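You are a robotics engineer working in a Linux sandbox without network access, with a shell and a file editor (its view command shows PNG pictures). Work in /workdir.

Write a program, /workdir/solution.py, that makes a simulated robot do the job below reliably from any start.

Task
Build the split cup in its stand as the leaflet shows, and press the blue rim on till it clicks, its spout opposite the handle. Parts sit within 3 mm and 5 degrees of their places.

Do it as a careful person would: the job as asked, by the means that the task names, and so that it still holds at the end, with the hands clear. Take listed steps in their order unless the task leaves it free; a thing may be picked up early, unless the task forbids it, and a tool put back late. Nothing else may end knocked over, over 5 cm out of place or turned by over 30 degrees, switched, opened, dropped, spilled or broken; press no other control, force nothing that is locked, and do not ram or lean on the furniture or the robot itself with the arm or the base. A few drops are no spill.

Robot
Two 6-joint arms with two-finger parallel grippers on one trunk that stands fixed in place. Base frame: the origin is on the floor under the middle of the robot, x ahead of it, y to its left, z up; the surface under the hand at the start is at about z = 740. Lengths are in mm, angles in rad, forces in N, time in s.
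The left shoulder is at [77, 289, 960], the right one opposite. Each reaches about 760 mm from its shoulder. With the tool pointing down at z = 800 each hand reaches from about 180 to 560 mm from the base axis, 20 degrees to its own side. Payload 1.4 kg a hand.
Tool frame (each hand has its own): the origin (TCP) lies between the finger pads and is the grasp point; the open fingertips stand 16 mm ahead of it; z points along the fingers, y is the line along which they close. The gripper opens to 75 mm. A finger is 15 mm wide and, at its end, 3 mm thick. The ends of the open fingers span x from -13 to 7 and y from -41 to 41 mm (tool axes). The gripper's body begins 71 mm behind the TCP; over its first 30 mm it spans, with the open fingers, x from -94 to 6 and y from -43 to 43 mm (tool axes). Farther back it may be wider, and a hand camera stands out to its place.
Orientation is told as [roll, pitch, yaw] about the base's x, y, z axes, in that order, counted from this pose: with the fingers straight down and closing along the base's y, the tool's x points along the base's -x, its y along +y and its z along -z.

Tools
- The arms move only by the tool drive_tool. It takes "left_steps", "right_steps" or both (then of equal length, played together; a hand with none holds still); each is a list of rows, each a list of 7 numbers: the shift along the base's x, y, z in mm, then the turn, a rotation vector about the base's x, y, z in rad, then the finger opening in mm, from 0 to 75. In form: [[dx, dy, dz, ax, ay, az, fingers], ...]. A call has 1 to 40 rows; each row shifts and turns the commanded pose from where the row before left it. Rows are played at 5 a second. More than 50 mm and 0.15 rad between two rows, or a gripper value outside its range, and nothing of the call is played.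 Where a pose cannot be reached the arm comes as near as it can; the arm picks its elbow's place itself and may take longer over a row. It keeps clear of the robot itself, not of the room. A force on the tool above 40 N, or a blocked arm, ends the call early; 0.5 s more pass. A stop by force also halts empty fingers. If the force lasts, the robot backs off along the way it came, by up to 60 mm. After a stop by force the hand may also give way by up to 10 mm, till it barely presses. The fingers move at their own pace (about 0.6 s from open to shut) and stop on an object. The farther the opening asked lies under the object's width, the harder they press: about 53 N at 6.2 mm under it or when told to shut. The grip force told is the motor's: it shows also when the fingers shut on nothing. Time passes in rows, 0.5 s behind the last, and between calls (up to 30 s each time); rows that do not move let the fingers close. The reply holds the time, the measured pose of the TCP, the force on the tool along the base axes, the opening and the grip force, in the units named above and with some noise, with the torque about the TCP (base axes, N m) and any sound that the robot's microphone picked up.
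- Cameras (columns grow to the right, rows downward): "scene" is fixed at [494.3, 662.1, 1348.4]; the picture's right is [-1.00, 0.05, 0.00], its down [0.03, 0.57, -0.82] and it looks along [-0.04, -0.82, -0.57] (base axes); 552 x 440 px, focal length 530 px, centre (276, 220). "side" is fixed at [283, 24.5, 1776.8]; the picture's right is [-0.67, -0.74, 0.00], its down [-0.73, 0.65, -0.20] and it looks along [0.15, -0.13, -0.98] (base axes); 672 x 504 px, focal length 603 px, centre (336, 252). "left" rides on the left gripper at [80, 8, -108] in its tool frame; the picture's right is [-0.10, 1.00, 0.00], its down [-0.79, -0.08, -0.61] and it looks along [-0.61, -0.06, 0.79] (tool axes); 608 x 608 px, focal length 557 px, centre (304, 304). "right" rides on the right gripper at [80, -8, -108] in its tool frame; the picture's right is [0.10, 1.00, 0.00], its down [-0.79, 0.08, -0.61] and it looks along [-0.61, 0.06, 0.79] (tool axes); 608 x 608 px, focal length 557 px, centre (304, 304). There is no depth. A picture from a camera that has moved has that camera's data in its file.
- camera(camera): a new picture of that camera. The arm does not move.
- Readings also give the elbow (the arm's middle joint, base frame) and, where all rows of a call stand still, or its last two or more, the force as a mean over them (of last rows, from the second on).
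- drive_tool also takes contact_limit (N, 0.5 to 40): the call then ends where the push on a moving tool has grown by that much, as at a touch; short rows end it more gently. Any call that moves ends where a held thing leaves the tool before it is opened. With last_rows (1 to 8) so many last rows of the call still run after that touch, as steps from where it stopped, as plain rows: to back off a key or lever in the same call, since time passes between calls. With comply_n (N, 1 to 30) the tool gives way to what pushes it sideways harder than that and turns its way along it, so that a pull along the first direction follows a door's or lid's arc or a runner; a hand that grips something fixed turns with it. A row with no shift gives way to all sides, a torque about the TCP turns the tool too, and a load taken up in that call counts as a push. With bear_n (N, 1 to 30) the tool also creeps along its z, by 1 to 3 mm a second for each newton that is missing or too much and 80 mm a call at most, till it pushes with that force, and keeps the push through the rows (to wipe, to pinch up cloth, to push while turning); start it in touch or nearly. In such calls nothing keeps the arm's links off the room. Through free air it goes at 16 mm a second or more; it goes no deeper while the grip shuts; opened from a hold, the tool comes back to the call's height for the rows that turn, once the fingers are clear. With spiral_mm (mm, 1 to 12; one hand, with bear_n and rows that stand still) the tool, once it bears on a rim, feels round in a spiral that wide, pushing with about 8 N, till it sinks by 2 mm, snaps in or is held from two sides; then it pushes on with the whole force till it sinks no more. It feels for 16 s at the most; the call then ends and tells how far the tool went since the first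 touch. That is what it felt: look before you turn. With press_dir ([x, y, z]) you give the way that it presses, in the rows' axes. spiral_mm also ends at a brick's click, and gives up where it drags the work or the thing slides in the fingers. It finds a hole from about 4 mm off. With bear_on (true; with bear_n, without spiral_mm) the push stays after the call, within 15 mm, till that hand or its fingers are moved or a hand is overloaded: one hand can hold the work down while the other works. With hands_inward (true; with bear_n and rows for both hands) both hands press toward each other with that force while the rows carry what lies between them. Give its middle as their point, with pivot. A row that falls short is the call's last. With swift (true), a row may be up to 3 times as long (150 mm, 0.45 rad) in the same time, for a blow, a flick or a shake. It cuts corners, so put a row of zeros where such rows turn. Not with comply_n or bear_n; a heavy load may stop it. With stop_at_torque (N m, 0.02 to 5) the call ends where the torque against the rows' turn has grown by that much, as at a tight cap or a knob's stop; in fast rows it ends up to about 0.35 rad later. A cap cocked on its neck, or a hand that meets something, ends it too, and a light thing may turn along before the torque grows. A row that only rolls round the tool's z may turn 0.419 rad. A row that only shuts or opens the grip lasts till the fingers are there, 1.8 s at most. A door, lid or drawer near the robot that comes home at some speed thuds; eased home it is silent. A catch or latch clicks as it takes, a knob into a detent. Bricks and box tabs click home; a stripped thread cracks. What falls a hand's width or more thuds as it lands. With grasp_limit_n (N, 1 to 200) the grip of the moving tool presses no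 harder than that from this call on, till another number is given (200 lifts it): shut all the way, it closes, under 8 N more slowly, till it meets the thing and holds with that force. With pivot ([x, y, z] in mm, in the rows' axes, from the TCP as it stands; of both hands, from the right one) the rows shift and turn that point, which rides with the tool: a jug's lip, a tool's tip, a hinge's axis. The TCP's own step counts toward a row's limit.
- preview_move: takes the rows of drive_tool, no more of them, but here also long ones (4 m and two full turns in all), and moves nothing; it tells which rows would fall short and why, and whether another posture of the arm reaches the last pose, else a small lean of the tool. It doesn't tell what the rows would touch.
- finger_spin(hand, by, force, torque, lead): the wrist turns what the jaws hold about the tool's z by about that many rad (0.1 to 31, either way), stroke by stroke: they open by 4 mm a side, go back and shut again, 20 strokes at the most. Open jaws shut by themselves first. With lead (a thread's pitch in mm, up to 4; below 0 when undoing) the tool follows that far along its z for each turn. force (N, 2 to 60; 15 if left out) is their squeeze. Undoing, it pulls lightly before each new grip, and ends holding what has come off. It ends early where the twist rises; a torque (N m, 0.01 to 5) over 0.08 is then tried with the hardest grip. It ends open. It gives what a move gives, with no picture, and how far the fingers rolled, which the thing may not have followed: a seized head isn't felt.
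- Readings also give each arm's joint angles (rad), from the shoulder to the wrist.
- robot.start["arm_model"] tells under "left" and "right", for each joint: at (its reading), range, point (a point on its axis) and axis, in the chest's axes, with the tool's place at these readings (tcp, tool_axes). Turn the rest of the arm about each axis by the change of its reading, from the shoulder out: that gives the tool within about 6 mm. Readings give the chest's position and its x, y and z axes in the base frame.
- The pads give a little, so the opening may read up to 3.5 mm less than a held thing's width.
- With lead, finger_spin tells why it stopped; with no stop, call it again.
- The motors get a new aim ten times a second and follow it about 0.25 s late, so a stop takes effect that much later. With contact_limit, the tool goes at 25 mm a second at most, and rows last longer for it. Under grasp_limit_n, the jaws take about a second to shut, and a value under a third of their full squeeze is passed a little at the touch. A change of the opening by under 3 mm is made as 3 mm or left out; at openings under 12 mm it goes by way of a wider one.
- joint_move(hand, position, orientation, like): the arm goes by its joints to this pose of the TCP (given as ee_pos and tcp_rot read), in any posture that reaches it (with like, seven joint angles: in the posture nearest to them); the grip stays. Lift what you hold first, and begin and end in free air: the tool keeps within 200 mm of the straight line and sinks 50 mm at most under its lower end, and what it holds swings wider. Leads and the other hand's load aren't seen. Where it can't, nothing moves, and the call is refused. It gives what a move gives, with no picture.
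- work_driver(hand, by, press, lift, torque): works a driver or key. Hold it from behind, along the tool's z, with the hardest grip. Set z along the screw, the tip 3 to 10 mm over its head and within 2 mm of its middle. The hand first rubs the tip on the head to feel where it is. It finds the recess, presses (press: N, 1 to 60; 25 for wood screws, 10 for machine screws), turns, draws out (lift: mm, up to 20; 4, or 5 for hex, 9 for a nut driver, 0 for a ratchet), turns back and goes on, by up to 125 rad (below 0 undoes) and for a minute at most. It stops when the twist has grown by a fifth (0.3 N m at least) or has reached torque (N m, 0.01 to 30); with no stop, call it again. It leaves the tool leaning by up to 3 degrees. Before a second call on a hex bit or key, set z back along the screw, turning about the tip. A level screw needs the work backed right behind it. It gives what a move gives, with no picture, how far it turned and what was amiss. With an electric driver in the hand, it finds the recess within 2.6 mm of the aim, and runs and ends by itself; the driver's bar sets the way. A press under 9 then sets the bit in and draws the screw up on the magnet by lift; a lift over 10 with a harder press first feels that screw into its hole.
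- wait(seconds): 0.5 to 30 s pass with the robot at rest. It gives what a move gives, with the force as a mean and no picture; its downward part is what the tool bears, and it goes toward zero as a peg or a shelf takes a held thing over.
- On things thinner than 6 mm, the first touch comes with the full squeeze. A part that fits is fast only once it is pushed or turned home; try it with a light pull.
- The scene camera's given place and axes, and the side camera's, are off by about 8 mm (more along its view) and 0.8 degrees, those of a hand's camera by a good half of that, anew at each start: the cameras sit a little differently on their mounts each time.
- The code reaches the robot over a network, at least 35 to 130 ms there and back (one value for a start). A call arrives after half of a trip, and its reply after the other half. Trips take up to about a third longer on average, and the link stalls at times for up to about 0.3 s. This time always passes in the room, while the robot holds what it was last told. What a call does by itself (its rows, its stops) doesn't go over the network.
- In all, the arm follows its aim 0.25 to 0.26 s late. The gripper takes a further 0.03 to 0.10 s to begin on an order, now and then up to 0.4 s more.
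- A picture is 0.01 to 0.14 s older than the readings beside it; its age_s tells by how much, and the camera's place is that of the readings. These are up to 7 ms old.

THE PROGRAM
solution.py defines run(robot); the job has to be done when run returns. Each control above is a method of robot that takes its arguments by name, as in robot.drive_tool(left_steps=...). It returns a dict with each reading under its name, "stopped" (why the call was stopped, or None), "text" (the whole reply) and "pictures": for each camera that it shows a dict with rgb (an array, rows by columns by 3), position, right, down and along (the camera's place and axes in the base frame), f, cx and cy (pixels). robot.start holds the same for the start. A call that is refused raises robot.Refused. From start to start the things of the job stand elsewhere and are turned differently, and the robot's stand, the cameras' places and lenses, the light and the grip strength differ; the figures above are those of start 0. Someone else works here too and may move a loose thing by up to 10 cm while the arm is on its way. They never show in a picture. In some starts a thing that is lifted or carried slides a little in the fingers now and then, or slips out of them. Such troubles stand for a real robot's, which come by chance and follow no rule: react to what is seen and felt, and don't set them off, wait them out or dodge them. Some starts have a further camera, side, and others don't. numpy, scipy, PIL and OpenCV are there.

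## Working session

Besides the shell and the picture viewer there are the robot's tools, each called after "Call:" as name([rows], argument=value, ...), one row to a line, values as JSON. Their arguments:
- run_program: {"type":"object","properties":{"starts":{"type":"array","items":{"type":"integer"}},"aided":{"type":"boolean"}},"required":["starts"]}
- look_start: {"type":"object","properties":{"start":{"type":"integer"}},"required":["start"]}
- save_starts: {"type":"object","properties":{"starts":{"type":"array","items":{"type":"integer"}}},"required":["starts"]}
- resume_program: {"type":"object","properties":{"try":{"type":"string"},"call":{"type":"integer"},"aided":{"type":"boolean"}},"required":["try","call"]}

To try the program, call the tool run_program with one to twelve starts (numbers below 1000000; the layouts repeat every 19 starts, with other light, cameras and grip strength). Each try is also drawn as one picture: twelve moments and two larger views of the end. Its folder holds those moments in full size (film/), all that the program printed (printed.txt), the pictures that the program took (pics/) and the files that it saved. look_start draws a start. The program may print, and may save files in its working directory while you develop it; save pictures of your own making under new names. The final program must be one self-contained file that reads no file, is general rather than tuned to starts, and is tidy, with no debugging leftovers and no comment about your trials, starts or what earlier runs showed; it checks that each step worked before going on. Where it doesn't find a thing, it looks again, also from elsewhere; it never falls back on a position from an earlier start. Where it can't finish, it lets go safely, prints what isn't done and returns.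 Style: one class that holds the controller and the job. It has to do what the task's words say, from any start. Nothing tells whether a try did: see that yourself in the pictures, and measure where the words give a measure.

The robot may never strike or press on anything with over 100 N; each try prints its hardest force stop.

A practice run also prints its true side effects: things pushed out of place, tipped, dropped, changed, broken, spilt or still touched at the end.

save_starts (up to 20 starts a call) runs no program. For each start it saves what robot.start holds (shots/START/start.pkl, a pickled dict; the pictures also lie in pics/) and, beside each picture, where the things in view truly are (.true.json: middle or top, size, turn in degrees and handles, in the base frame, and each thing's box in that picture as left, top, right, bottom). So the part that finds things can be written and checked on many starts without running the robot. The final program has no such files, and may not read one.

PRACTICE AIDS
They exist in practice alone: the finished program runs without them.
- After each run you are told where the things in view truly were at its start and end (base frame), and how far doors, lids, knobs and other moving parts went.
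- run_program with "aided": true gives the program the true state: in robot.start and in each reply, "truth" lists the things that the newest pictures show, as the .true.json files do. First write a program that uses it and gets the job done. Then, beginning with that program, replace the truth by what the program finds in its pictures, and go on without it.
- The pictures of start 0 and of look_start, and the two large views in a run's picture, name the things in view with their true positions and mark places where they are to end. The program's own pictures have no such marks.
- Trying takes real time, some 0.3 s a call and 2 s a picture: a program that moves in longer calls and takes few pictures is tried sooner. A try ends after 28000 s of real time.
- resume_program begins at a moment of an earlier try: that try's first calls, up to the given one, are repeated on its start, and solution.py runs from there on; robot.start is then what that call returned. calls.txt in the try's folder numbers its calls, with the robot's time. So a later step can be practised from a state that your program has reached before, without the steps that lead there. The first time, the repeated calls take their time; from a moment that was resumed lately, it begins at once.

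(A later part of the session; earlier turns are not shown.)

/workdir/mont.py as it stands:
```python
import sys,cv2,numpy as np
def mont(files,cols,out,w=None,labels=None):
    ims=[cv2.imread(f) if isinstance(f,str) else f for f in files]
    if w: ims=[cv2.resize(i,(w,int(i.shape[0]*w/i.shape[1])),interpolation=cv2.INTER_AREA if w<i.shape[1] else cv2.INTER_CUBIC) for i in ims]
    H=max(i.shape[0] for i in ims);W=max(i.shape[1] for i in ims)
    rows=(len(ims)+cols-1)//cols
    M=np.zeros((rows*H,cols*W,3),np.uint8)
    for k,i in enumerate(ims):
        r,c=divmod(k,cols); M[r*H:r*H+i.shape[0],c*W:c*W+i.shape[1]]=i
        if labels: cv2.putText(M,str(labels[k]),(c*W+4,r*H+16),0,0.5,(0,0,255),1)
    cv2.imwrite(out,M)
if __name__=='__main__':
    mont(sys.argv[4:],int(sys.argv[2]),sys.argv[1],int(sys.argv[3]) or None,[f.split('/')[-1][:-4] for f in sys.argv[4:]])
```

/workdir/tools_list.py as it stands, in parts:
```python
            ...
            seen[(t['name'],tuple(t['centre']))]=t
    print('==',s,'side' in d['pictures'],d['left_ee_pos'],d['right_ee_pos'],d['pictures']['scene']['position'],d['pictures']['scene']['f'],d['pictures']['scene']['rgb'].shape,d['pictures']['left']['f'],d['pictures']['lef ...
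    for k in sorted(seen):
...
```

View /workdir/v/a.png

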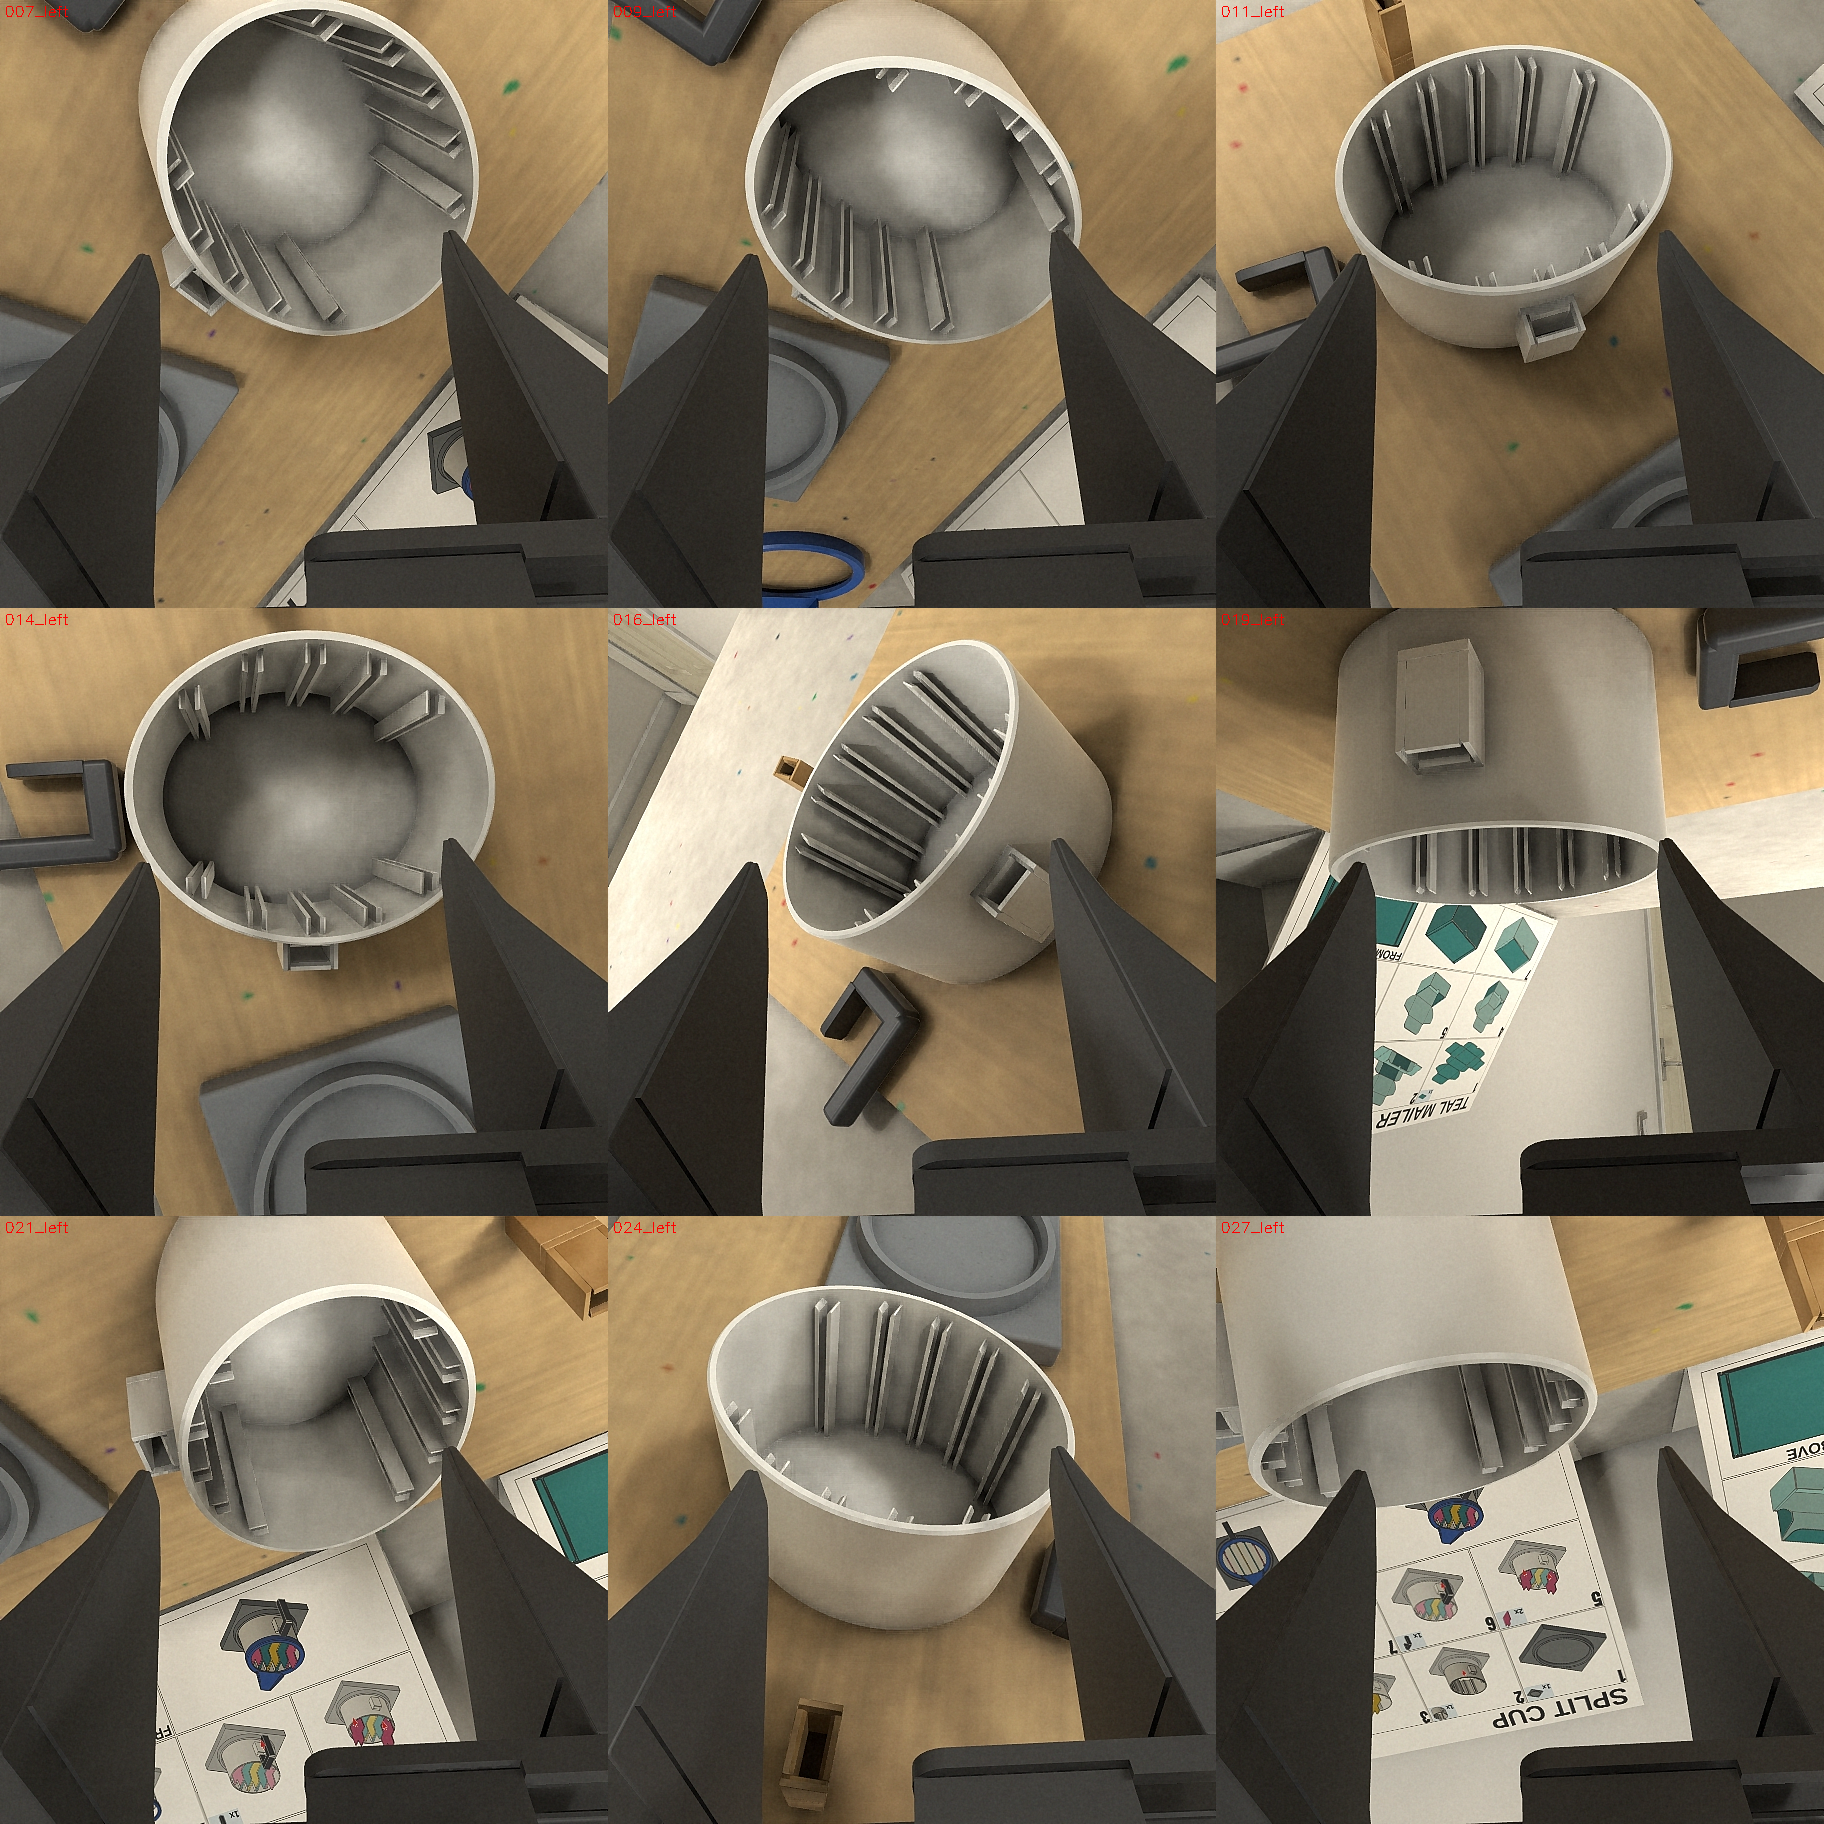

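View /workdir/v/b.png

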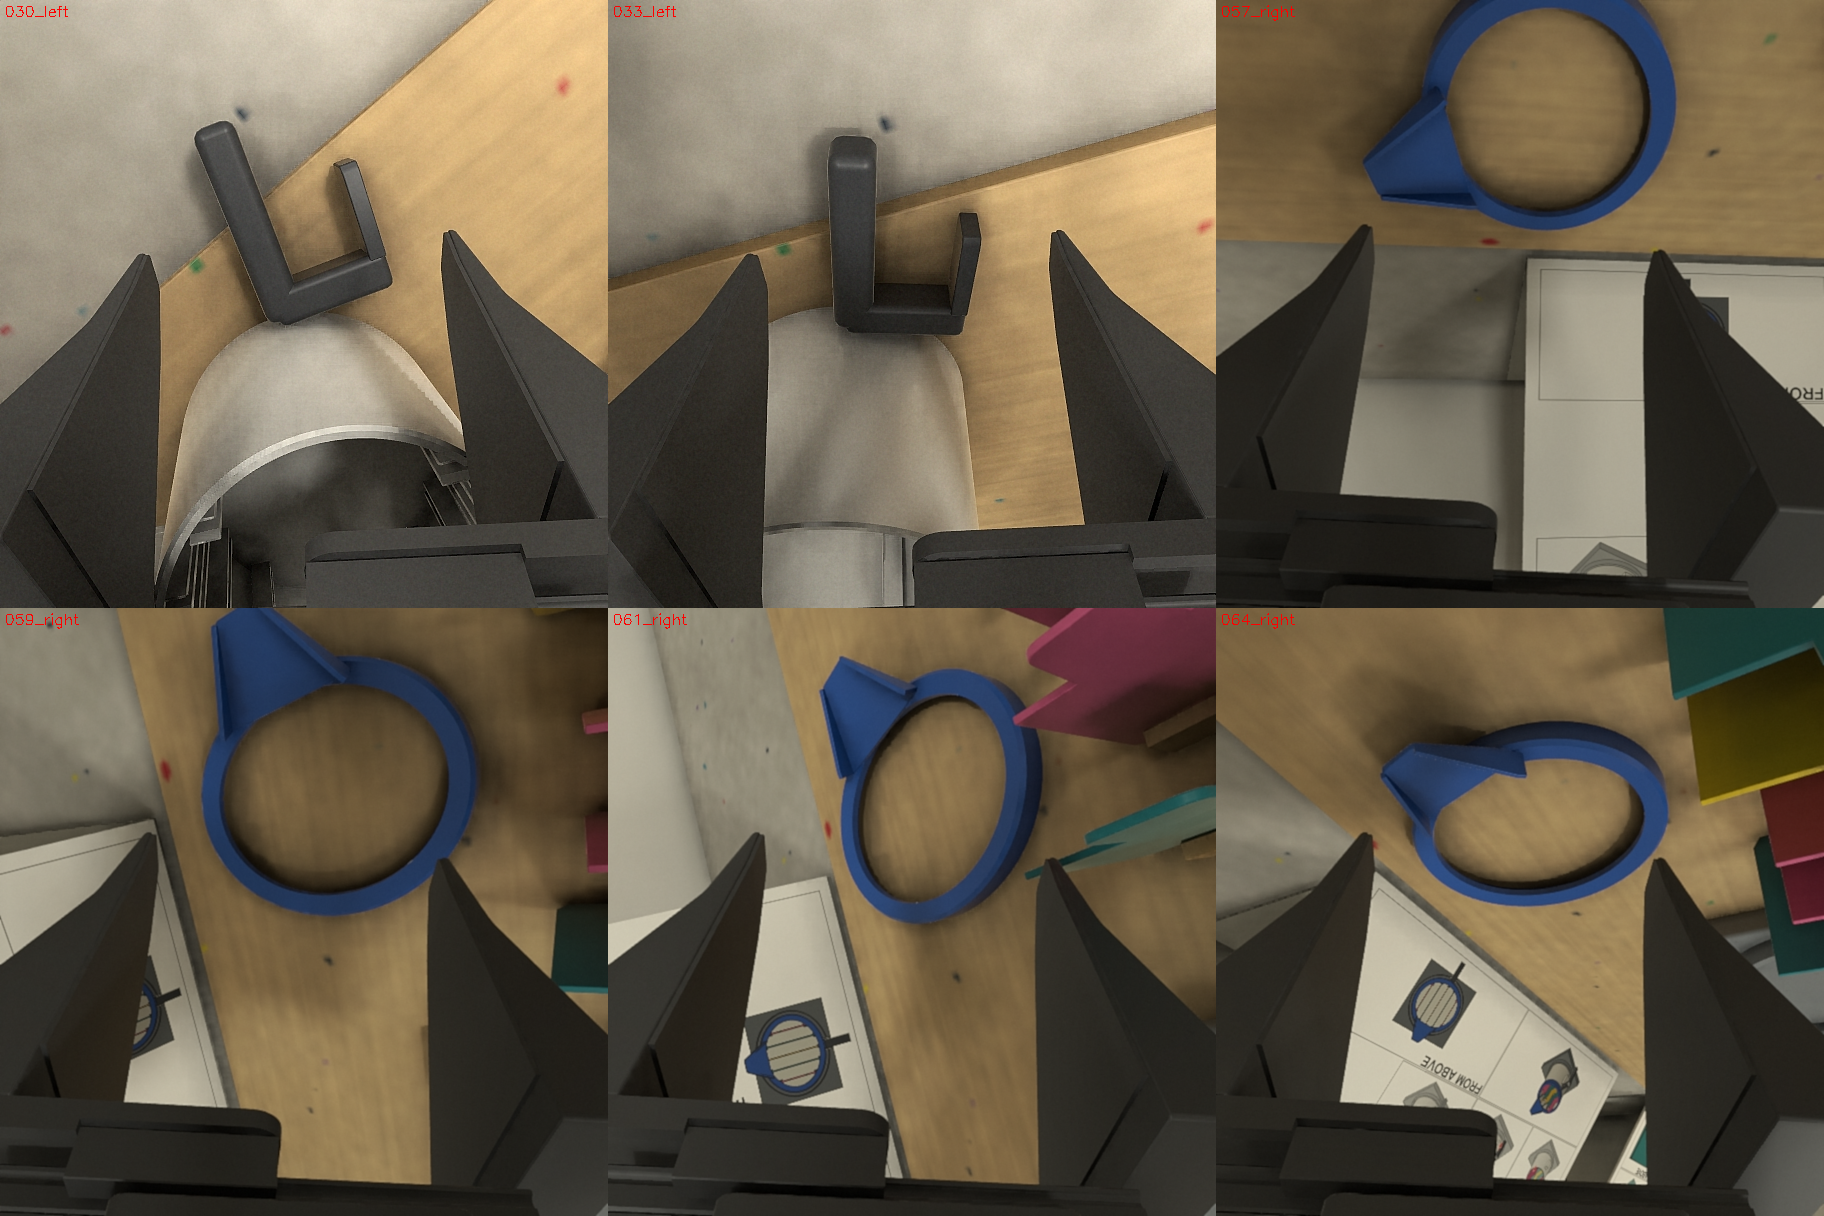

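```bash
cd /workdir; python3 mont.py v/b.png 3 0 $(ls runs/003_start7/pics/*right.png | sed -n '8,13p')
```

```text
(no output)
```

View /workdir/v/b.png

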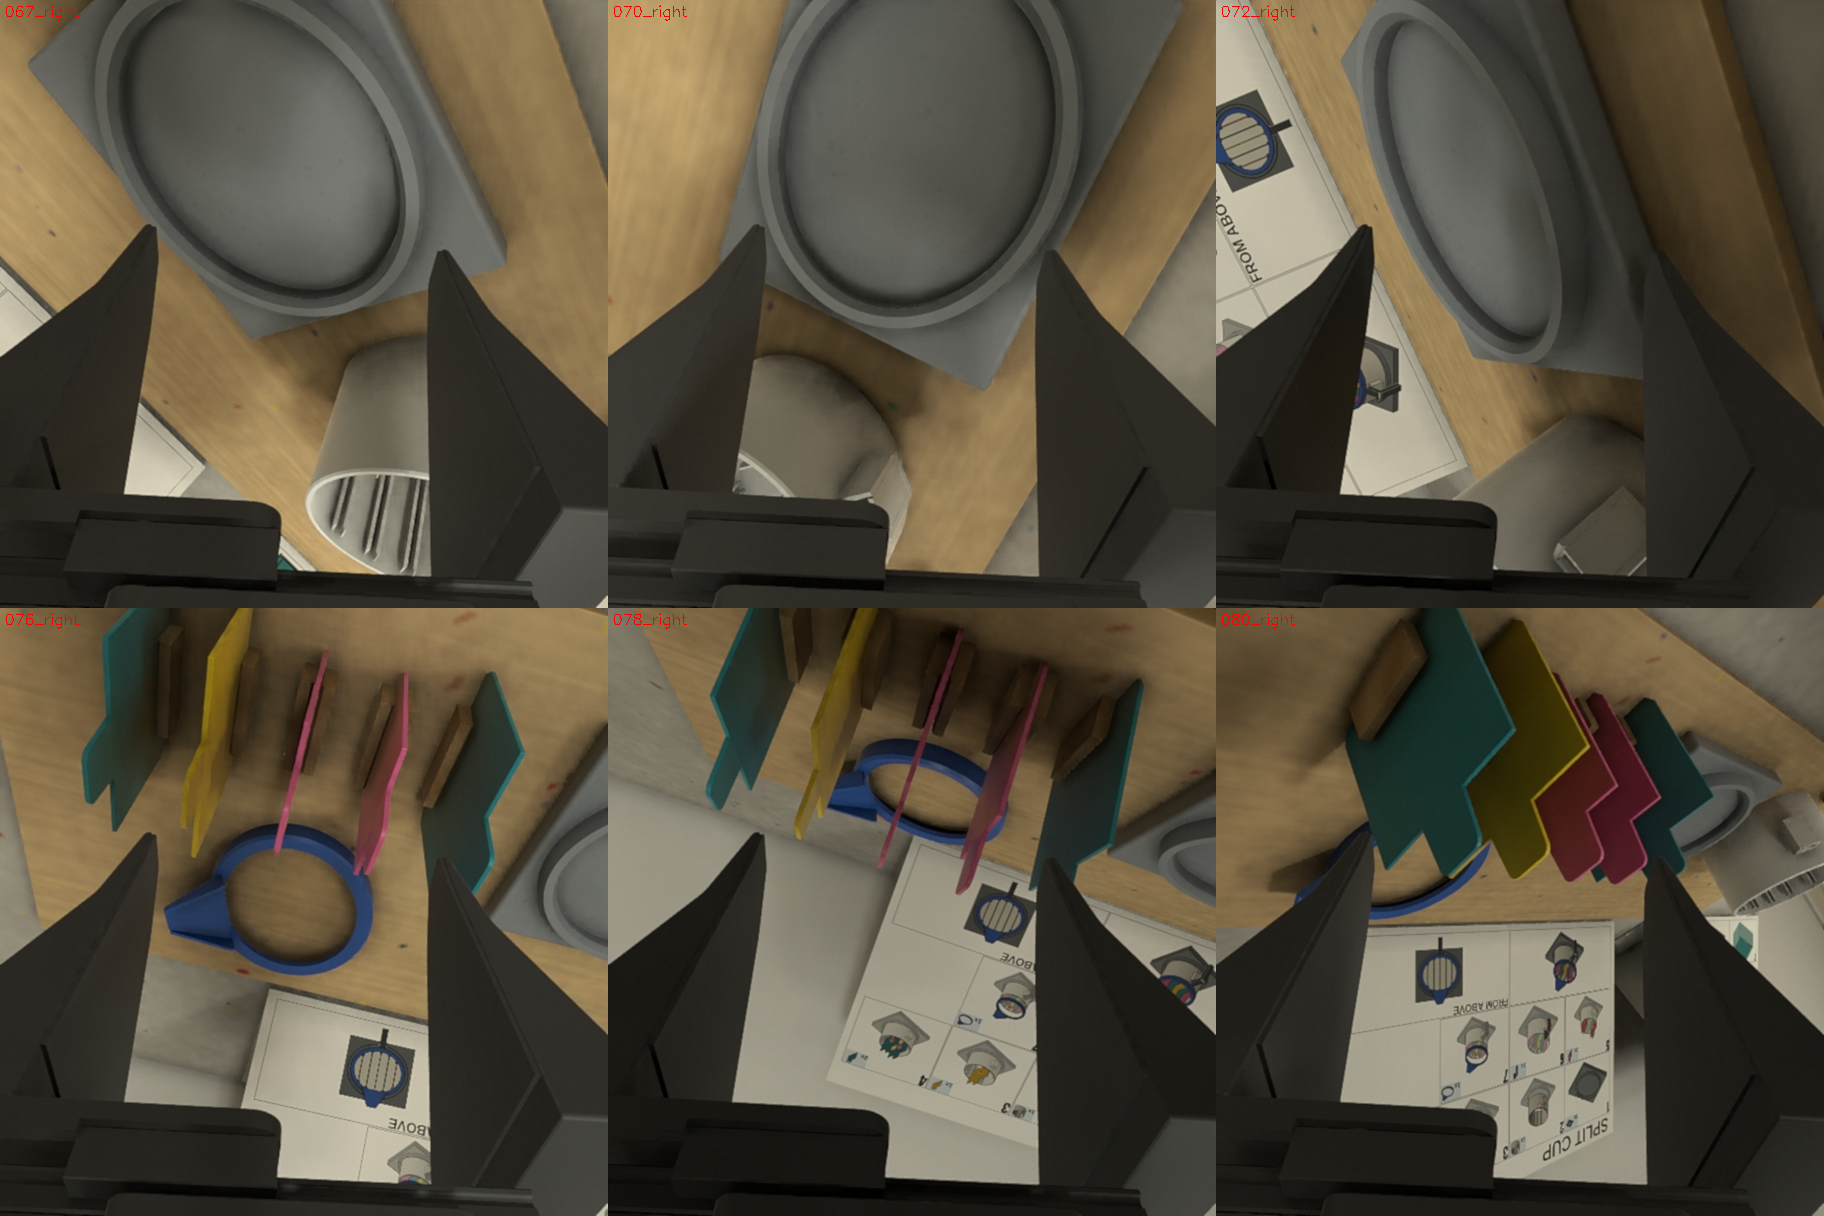

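```bash
cd /workdir
python3 - <<'E'
import cv2
from mont import mont
P='runs/003_start7/pics/'
def c(f,x,y,w): return cv2.resize(cv2.imread(P+f+'.png')[y:y+w,x:x+w],(560,560),interpolation=cv2.INTER_CUBIC)
mont([c('014_left',240,255,130),c('014_left',260,10,130),c('019_left',160,20,170),c('019_left',180,190,130),c('024_left',190,60,130),c('011_left',270,250,130)],3,'v/a.png')
E
```

```text
(no output)
```

View /workdir/v/a.png

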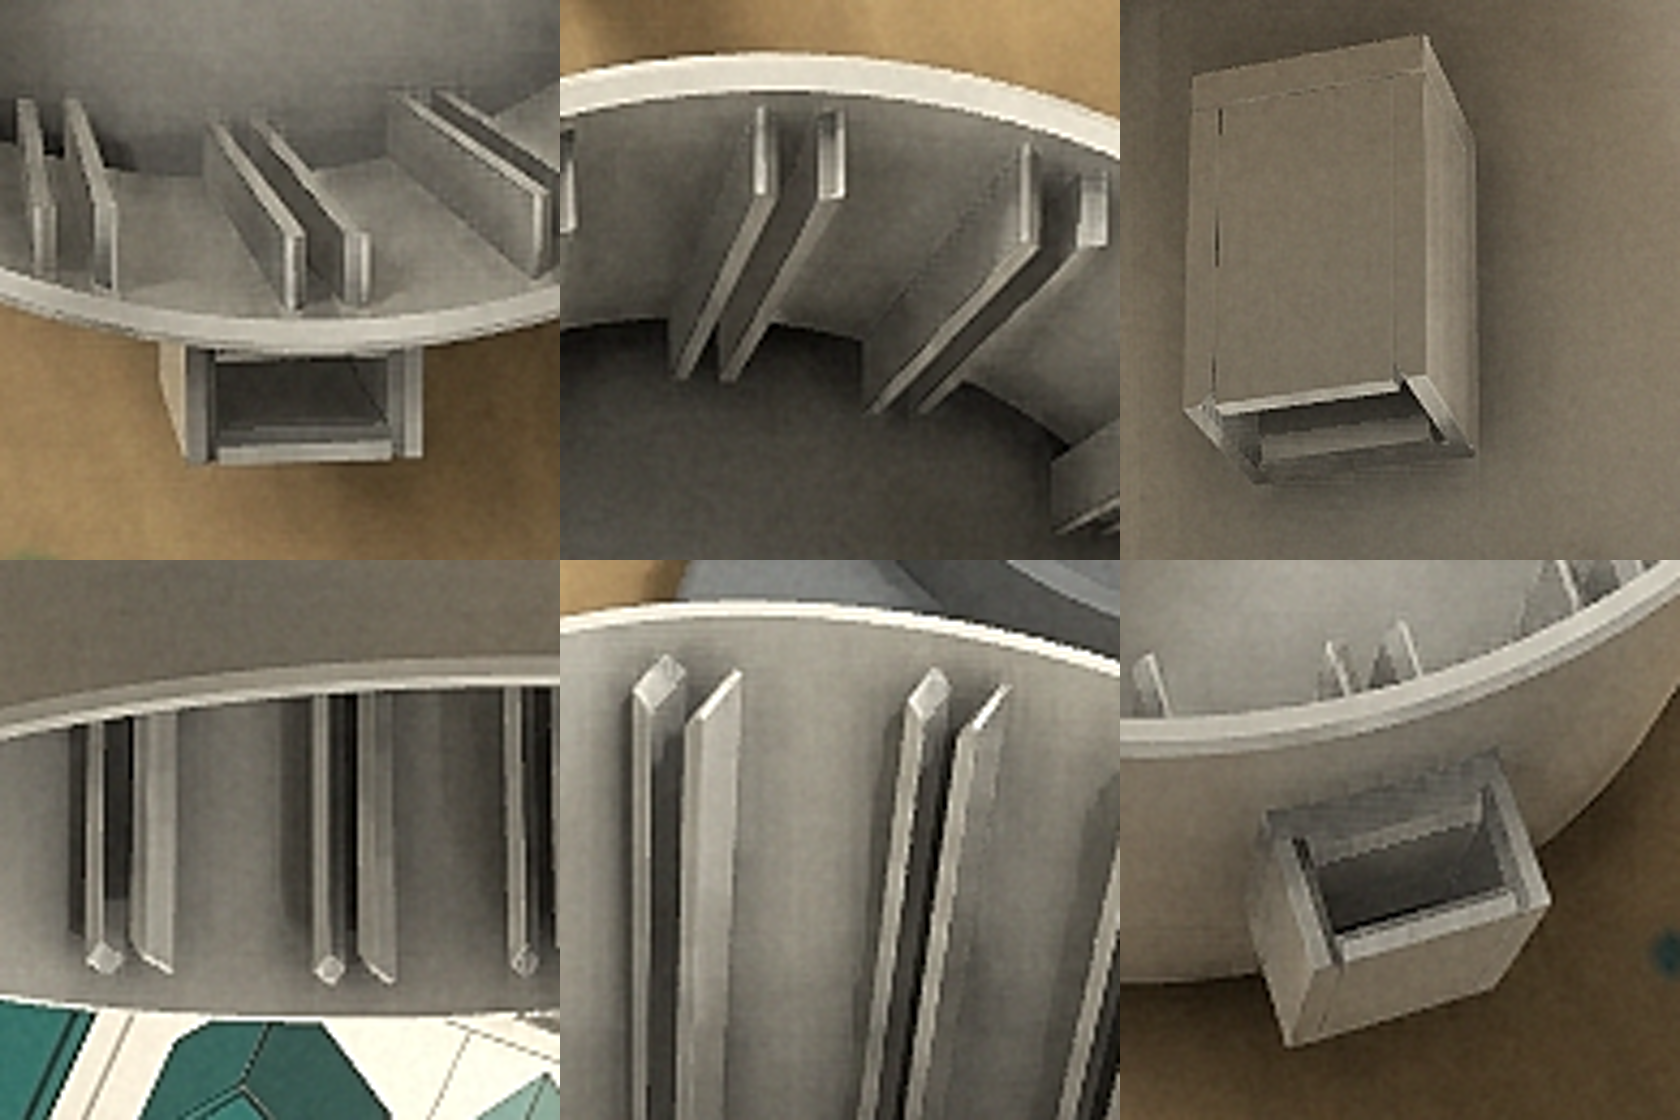

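```bash
cd /workdir; cat > vis.py <<'E'
import cv2
import numpy as np
from scipy.spatial.transform import Rotation as Rot


# ---------------------------------------------------------------- rigid poses

def turn(vector):
    return cv2.Rodrigues(np.asarray(vector, float))[0]


def rotvec(rotation):
    return Rot.from_matrix(rotation).as_rotvec()


def pose(place=(0, 0, 0), rotation=None):
    result = np.eye(4)
    result[:3, 3] = place
    if rotation is not None:
        result[:3, :3] = rotation
    return result


def flat_pose(x, y, z, yaw):
    return pose((x, y, z), turn((0, 0, yaw)))


def inverse(frame):
    return pose(-frame[:3, :3].T @ frame[:3, 3], frame[:3, :3].T)


def carry(frame, points):
    return np.asarray(points, float) @ frame[:3, :3].T + frame[:3, 3]


def twist(step):
    """The pose of a small step: a shift, then a rotation vector."""
    return pose(step[:3], turn(step[3:]))


def untwist(frame):
    return np.r_[frame[:3, 3], rotvec(frame[:3, :3])]


def yaw_of(frame):
    return np.arctan2(frame[1, 0], frame[0, 0])


def wrap(angle):
    return (angle + np.pi) % (2 * np.pi) - np.pi


def unit(vectors):
    vectors = np.asarray(vectors, float)
    return vectors / (np.linalg.norm(vectors, axis=-1, keepdims=True) + 1e-12)


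# ---------------------------------------------------------------- shapes

def loft(rings, tube=False, weight=1.0, creases=1.0):
    """A solid skinned over anticlockwise rings: its triangles, and its edges with the normals on both sides."""
    rings = np.asarray(rings, float)
    low = rings if tube else rings[:-1]
    high = np.roll(rings, -1, 0) if tube else rings[1:]
    low2, high2 = np.roll(low, -1, 1), np.roll(high, -1, 1)
    normal = unit(np.cross(high2 - low, high - low2))
    faces = [np.stack(corners, 2).reshape(-1, 3, 3) for corners in ((low, low2, high2), (low, high2, high))]
    if tube:
        before, after = np.roll(normal, 1, 0), normal
    else:
        ends = []
        for ring in (rings[0][::-1], rings[-1]):
            middle = np.broadcast_to(ring.mean(0), ring.shape)
            faces.append(np.stack([middle, ring, np.roll(ring, -1, 0)], 1))
            ends.append(np.broadcast_to(unit(np.cross(ring, np.roll(ring, -1, 0)).sum(0)), (1,) + ring.shape))
        before, after = np.concatenate([ends[0], normal]), np.concatenate([normal, ends[1]])
    edges = np.concatenate([np.stack([rings, np.roll(rings, -1, 1), before, after], 2).reshape(-1, 4, 3),
                            np.stack([low, high, normal, np.roll(normal, 1, 1)], 2).reshape(-1, 4, 3)])
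    return {"faces": np.concatenate(faces), "edges": edges,
            "weights": np.tile([weight, weight * creases], (len(edges), 1))}


def oval(a, b, z, count=48):
    angle = np.arange(count) * 2 * np.pi / count
    return np.c_[a * np.cos(angle), b * np.sin(angle), np.full(count, float(z))]


def oblong(x0, x1, y0, y1, z):
    return [(x0, y0, z), (x1, y0, z), (x1, y1, z), (x0, y1, z)]


def block(x0, x1, y0, y1, z0, z1, **options):
    return loft([oblong(x0, x1, y0, y1, z0), oblong(x0, x1, y0, y1, z1)], **options)


def join(*solids):
    return {key: np.concatenate([solid[key] for solid in solids]) for key in solids[0]}


def project(view, points):
    """Pixels of points given in the camera's frame."""
    return points[..., :2] / np.maximum(points[..., 2:], 1.0) * view["f"] + view["centre"]


def hidden(points, faces, slack=0.6):
    """Which points lie behind a triangle, all in the camera's frame."""
    sides = np.cross(np.roll(faces, -1, 1), np.roll(faces, -2, 1))
    volume = np.einsum("ij,ij->i", faces[:, 0], sides[:, 0])
    front = volume < -1e-3
    if not front.any() or not len(points):
        return np.zeros(len(points), bool)
    share = (sides[front] / volume[front, None, None]) @ points.T
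    return ((share.min(1) > 0) & (share.sum(1) > 1 + slack / np.linalg.norm(points, axis=1))).any(0)


def outline(view, solid, frame, others=(), spacing=6.0):
    """Samples of the visible edges of a solid whose pose in the camera's frame is given."""
    edges = solid["edges"]
    sight = inverse(frame)[:3, 3] - edges[:, 0]
    facing = np.einsum("ijk,ik->ij", edges[:, 2:], sight) > 0
    sharp = np.einsum("ij,ij->i", edges[:, 2], edges[:, 3]) < 0.85
    weight = np.where(facing[:, 0] != facing[:, 1], solid["weights"][:, 0],
                      solid["weights"][:, 1] * (facing.all(1) & sharp))
    ends = carry(frame, edges[:, :2])
    pixels = project(view, ends)
    length = np.minimum(np.linalg.norm(pixels[:, 1] - pixels[:, 0], axis=1), 900) / spacing
    length *= (weight > 0) & (ends[:, :, 2].max(1) > 30)
    total = np.cumsum(length)
    marks = np.arange(0.5, total[-1])
    index = np.searchsorted(total, marks)
    share = ((total[index] - marks) / length[index])[:, None]
    points = edges[index, 0] * share + edges[index, 1] * (1 - share)
    seen = carry(frame, points)
    column, row = project(view, seen).round().astype(int).T
    height, width = view["free"].shape
    keep = (seen[:, 2] > 30) & (column > 2) & (column < width - 3) & (row > 2) & (row < height - 3)
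    keep[keep] = view["free"][row[keep], column[keep]]
    for other, place in ((solid, frame), *others):
        keep[keep] = ~hidden(seen[keep], carry(place, other["faces"]))
    index = index[keep]
    return {"points": points[keep], "along": unit(edges[index, 1] - edges[index, 0]), "weight": weight[index],
            "index": index, "share": share[keep]}


def slopes(view, samples, frame):
    """Pixels and image normals of edge samples, and how they move along these with a twist of the solid."""
    seen = carry(frame, samples["points"])
    pixels = project(view, seen)
    tangent = unit(project(view, carry(frame, samples["points"] + 0.1 * samples["along"])) - pixels)
    normal = np.c_[-tangent[:, 1], tangent[:, 0]]
    pull = np.c_[normal, -(normal * seen[:, :2]).sum(1) / seen[:, 2]] * view["f"] / seen[:, 2:] @ frame[:3, :3]
    return pixels, normal, np.c_[pull, np.cross(samples["points"], pull)]


def steps_near(view, pixels, normal, reach, image="tone"):
    """Offsets and strengths (0 to 1) of the colour steps along each normal."""
    offsets = np.arange(-reach - 2, reach + 3, dtype=float)
    profile = 0
    for aside in (-1.5, 0, 1.5):
        grid = (pixels + aside * normal[:, ::-1] * (1, -1))[:, None] + normal[:, None] * offsets[:, None]
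        profile = profile + cv2.remap(view[image], grid.astype(np.float32), None, cv2.INTER_LINEAR,
                                      borderMode=cv2.BORDER_REPLICATE) / 3
    rise = np.linalg.norm(profile[:, 2:] - profile[:, :-2], axis=2)
    left, middle, right = rise[:, :-2], rise[:, 1:-1], rise[:, 2:]
    peak = (middle > left) & (middle >= right)
    place = offsets[2:-2] + peak * 0.5 * (right - left) / np.maximum(2 * middle - left - right, 1e-6)
    floor = np.maximum(0.25 * cv2.dilate(middle, np.ones((1, 9))), 0.05)
    return place, peak * middle ** 2 / (middle ** 2 + floor ** 2)


def match(place, strength, at, spread):
    """Where each sample is drawn to, and how surely."""
    odds = strength ** 2 * np.exp(-0.5 * ((place - at[:, None]) / spread) ** 2)
    total = odds.sum(1)
    return (odds * place).sum(1) / (total + 1e-9), total / (total + 0.15)


def make_view(picture):
    rgb = np.asarray(picture["rgb"])
    tone = np.log(cv2.GaussianBlur(rgb.astype(np.float32), (0, 0), 0.7) + 40)
    light = tone.mean(2)
    axes = Rot.from_matrix(np.c_[picture["right"], picture["down"], picture["along"]]).as_matrix()
    return {"rgb": rgb, "f": picture["f"], "centre": np.array([picture["cx"], picture["cy"]]) - 0.5,
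            "tone": np.dstack([light, 1.5 * (tone[..., 0] - tone[..., 1]), 2.0 * (tone[..., 2] - light)]),
            "free": np.ones(light.shape, bool), "eye": pose(picture["position"], axes)}


def edge_maps(view, blur):
    """Edge strength for eight directions, spread over so many pixels."""
    tone = cv2.GaussianBlur(view["tone"], (0, 0), 0.8)
    dx, dy = cv2.Sobel(tone, -1, 1, 0) / 4, cv2.Sobel(tone, -1, 0, 1) / 4
    xx, yy, xy = (dx * dx).sum(2), (dy * dy).sum(2), (dx * dy).sum(2)
    power = np.hypot(xx - yy, 2 * xy)
    strength = power / (power + 0.07 ** 2) * view["free"]
    angle = np.arctan2(2 * xy, xx - yy)
    disc = cv2.getStructuringElement(cv2.MORPH_ELLIPSE, (2 * int(blur) + 1,) * 2)
    maps = []
    for k in range(8):
        layer = cv2.dilate((strength * np.exp(5 * (np.cos(angle - k * np.pi / 4) - 1))).astype(np.float32), disc)
        layer = np.where(view["free"], cv2.GaussianBlur(layer, (0, 0), 0.6 * blur), 0.2)
        maps.append(np.pad(layer, 1, constant_values=0.2))
    return np.array(maps, np.float32)


def scores(view, maps, samples, frames):
    """How well edge samples lie on the picture's edges for each of many poses in the camera's frame."""
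    result = []
    for part in np.array_split(frames, 1 + len(frames) // 2000):
        axes = part[:, :3, :3].transpose(0, 2, 1).astype(np.float32)
        seen = samples["points"].astype(np.float32) @ axes + part[:, None, :3, 3].astype(np.float32)
        pixels = project(view, seen)
        tangent = project(view, seen + samples["along"].astype(np.float32) @ axes) - pixels
        layer = np.rint(np.arctan2(tangent[..., 0], -tangent[..., 1]) * 8 / np.pi).astype(int) % 8
        column = np.clip(pixels[..., 0] + 1.5, 0, maps.shape[2] - 1).astype(int)
        row = np.clip(pixels[..., 1] + 1.5, 0, maps.shape[1] - 1).astype(int)
        result.append(maps[layer, row, column] @ samples["weight"] / (samples["weight"].sum() + 1e-9))
    return np.concatenate(result)


def fit(view, solid, frame, spread, others=(), reaches=(12, 6, 4)):
    """Pull a solid's pose in the camera's frame onto the picture's edges."""
    first = frame
    prior = np.diag(1 / np.asarray(spread, float) ** 2)
    for reach in reaches:
        samples = outline(view, solid, frame, others)
        if len(samples["weight"]) < 10:
            return first, 0.0, np.zeros((6, 6))
        pixels, normal, jacobian = slopes(view, samples, frame)
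        place, strength = steps_near(view, pixels, normal, reach)
        offset, step = untwist(inverse(first) @ frame), np.zeros(6)
        for width in np.geomspace(reach / 2.5, max(reach / 6, 0.8), 8):
            target, sure = match(place, strength, jacobian @ step, width)
            weighted = jacobian.T * sure * samples["weight"] / (4 * width ** 2)
            step = np.linalg.solve(weighted @ jacobian + prior, weighted @ target - prior @ offset)
        frame = frame @ twist(step)
    return frame, np.average(sure, weights=samples["weight"]), weighted @ jacobian
E
cat > dev.py <<'E'
from vis import *
import pickle
from mont import mont
np.set_printoptions(precision=3,suppress=True,linewidth=200)
def draw(view,items,scale=1,crop=None):
    im=cv2.resize(view['rgb'][...,::-1].copy(),None,fx=scale,fy=scale,interpolation=cv2.INTER_CUBIC)
    allp=[]
    for k,(s,T) in enumerate(items):
        o=outline(view,s,T,[x for j,x in enumerate(items) if j!=k],spacing=5/scale)
        for p in (project(view,carry(T,o['points']))+.5)*scale-.5:
            allp.append(p); cv2.circle(im,(int(p[0]*16),int(p[1]*16)),12,[(0,0,255),(0,255,0),(255,0,255)][k%3],-1,cv2.LINE_AA,4)
    if crop and allp:
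        a=np.array(allp); lo=np.maximum(a.min(0)-20,0).astype(int); hi=(a.max(0)+20).astype(int); im=im[lo[1]:hi[1],lo[0]:hi[0]]
    return im
def coarse(view,solid,T,rng=0.13,yaws=np.arange(-.12,.13,.03),others=()):
    maps=edge_maps(view,3); s=outline(view,solid,T,others,spacing=14)
    g=np.arange(-rng,rng,0.008); d=T[2,3]
    F=np.array([pose((a*d,b*d,0))@pose(T[:3,3]*k)@T@flat_pose(0,0,0,y) for a in g for b in g for y in yaws for k in(-.03,0,.03)])
    sc=scores(view,maps,s,F); return F[sc.argmax()],sc.max()
def shapefit(build,P,free,views,Ts,its=8,reach=5,verbose=True):
    for it in range(its):
        S=build(P); D=[build({**P,k:P[k]+.01})['edges'][:,:2]-S['edges'][:,:2] for k in free]
        n=len(free)+6*len(views); Js=[];pl=[];st=[];W=[]
        for i,(v,T) in enumerate(zip(views,Ts)):
            o=outline(v,S,T,spacing=2.5); px,nm,J=slopes(v,o,T); a,b=steps_near(v,px,nm,reach)
            JJ=np.zeros((len(J),n)); JJ[:,len(free)+6*i:len(free)+6*i+6]=J
            for k,d in enumerate(D): JJ[:,k]=((d[o['index'],0]*o['share']+d[o['index'],1]*(1-o['share']))*J[:,:3]).sum(1)*100
            Js.append(JJ);pl.append(a);st.append(b);W.append(o['weight'])
        J=np.concatenate(Js);pl=np.concatenate(pl);st=np.concatenate(st);W=np.concatenate(W); x=np.zeros(n)
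        w=max(0.8,reach/2.5*0.75**it)
        for _ in range(5):
            t,s=match(pl,st,J@x,w); A=J.T*s*W; x=np.linalg.solve(A@J+np.eye(n)*1.0,A@t)
        for k,key in enumerate(free): P[key]+=x[k]
        for i in range(len(Ts)): Ts[i]=Ts[i]@twist(x[len(free)+6*i:len(free)+6*i+6])
    if verbose: print('sure',s.mean(),{k:round(float(v),2) for k,v in P.items()})
    return P
E
cat > m_cup.py <<'E'
from dev import *
def cup(P):
    a,b,t,h=P['a'],P['b'],P['t'],P['h']
    S=[loft([oval(a,b,0),oval(a,b,h-P['ch']),oval(a-P['cw'],b-P['cw'],h),oval(a-t,b-t,h),oval(a-t,b-t,P['floor'])])]
    for k in(-2,-1,0,1,2):
        x=np.sign(k)*[0,P['x1'],P['x2']][abs(k)]
        for s in(-1,1):
            xi=x+s*P['gap']/2; xo=xi+s*P['rt']
            yw=(b-t)*np.sqrt(1-((xi+xo)/2/(a-t))**2)+.5; yi=P['y%d%s'%(abs(k),'o' if s*k>=0 else 'i')]
            for e in(-1,1):
                ys=sorted([e*yi,e*yw]); xs=sorted([xi,xo]); xt=sorted([xo-s*.3+s*P['fl'],xo+s*P['fl']])
                S.append(loft([oblong(*xs,*ys,P['floor']),oblong(*xs,*ys,P['rz']),oblong(*xt,*ys,P['rz2'])],weight=.5))
    S.append(loft([oblong(-P['sx'],P['sx'],-P['sy'],-b+1,P['sz0']),oblong(-P['sx'],P['sx'],-P['sy'],-b+1,P['sz1']),oblong(-P['mx'],P['mx'],-P['my0'],-P['my1'],P['sz1']),oblong(-P['hx'],P['hx'],-P['hy0'],-P['hy1'],P['sz2']),oblong(-P['hx'],P['hx'],-P['hy0'],-P['hy1'],P['sz0']+3)]))
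    return join(*S)
P=dict(a=67.5,b=55,t=2.5,h=85,ch=2,cw=.6,floor=3,x1=23,x2=46,gap=3.6,rt=1.6,y0o=45,y1o=42,y1i=42,y2o=30,y2i=30,rz=76,rz2=79,fl=.3,sx=11,sy=70,sz0=35,sz1=68,mx=10,my0=69,my1=58,hx=8.5,hy0=67.5,hy1=60,sz2=65)
if __name__=='__main__':
    L=pickle.load(open('runs/003_start7/log.pkl','rb'))[2:11]
    W=flat_pose(520,172,749,np.radians(-15))@pose((0,7.5,0))
    V=[make_view(l[1]) for l in L]; S=cup(P); Ts=[]
    mask=np.max([v['rgb'].max(2) for v in V],0)<105; mask=cv2.dilate(cv2.morphologyEx(mask.astype(np.uint8),cv2.MORPH_CLOSE,np.ones((15,15))),np.ones((9,9)))==0
    for v in V:
        v['free']=mask
        T,sc=coarse(v,S,inverse(v['eye'])@W); T,q,_=fit(v,S,T,[20]*3+[.1]*3,reaches=(16,12,8,6,4)); Ts.append(T); print(sc,q)
    shapefit(cup,P,[k for k in P if k not in('a',)],V,Ts,its=10,reach=8)
    for v,T in zip(V,Ts): print(untwist(inverse(v['eye'])@W@inverse(T)))
    pickle.dump((P,Ts),open('cup.pkl','wb'))
    mont([draw(V[i],[(cup(P),Ts[i])],2,True) for i in (2,3,5,7)],2,'v/a.png')
E
time python3 m_cup.py
```

```text
0.7054685766339497 0.5970696588718113
0.7424661698657025 0.6001212438288446
0.6937402994047872 0.631348820184263
0.7473126684218482 0.5884134712986013
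0.6529698807191257 0.6275127285459906
0.6655237542166321 0.6027375571768195
0.6841484055278755 0.6109687559391778
0.733053035765889 0.6574030695842018
0.3198119679983694 0.2622994447065849
sure 0.7313155487751691 {'a': 67.5, 'b': 55.44, 't': 3.11, 'h': 84.18, 'ch': 0.23, 'cw': 0.03, 'floor': 3.0, 'x1': 22.14, 'x2': 44.22, 'gap': 3.29, 'rt': -0.02, 'y0o': 45.52, 'y1o': 42.45, 'y1i': 42.37, 'y2o': 29.5, 'y2i': 29.37, 'rz': 78.52, 'rz2': 80.58, 'fl': 2.21, 'sx': 11.4, 'sy': 70.29, 'sz0': 30.96, 'sz1': 65.47, 'mx': 9.57, 'my0': 69.94, 'my1': 60.23, 'hx': 9.67, 'hy0': 68.24, 'hy1': 60.95, 'sz2': 65.66}
[-9.254 -1.251  0.679 -0.005  0.065 -0.057]
[-8.709 -0.896 -0.41   0.002  0.064 -0.05 ]
[-10.527   1.552  -0.18    0.008   0.068  -0.068]
[-9.13   2.071  0.377  0.01   0.065 -0.055]
[-10.66    1.084   0.671   0.008   0.062  -0.079]
[-7.299 -4.146 -1.467 -0.017  0.043 -0.068]
[-9.484 -1.272 -0.881 -0.011  0.057 -0.051]
[-1.489 -1.804  2.157 -0.013  0.029 -0.039]
[-16.445 -16.389  -2.347   0.003   0.052   0.014]
real	0m18.530s
user	0m27.551s
sys	0m1.003s
```

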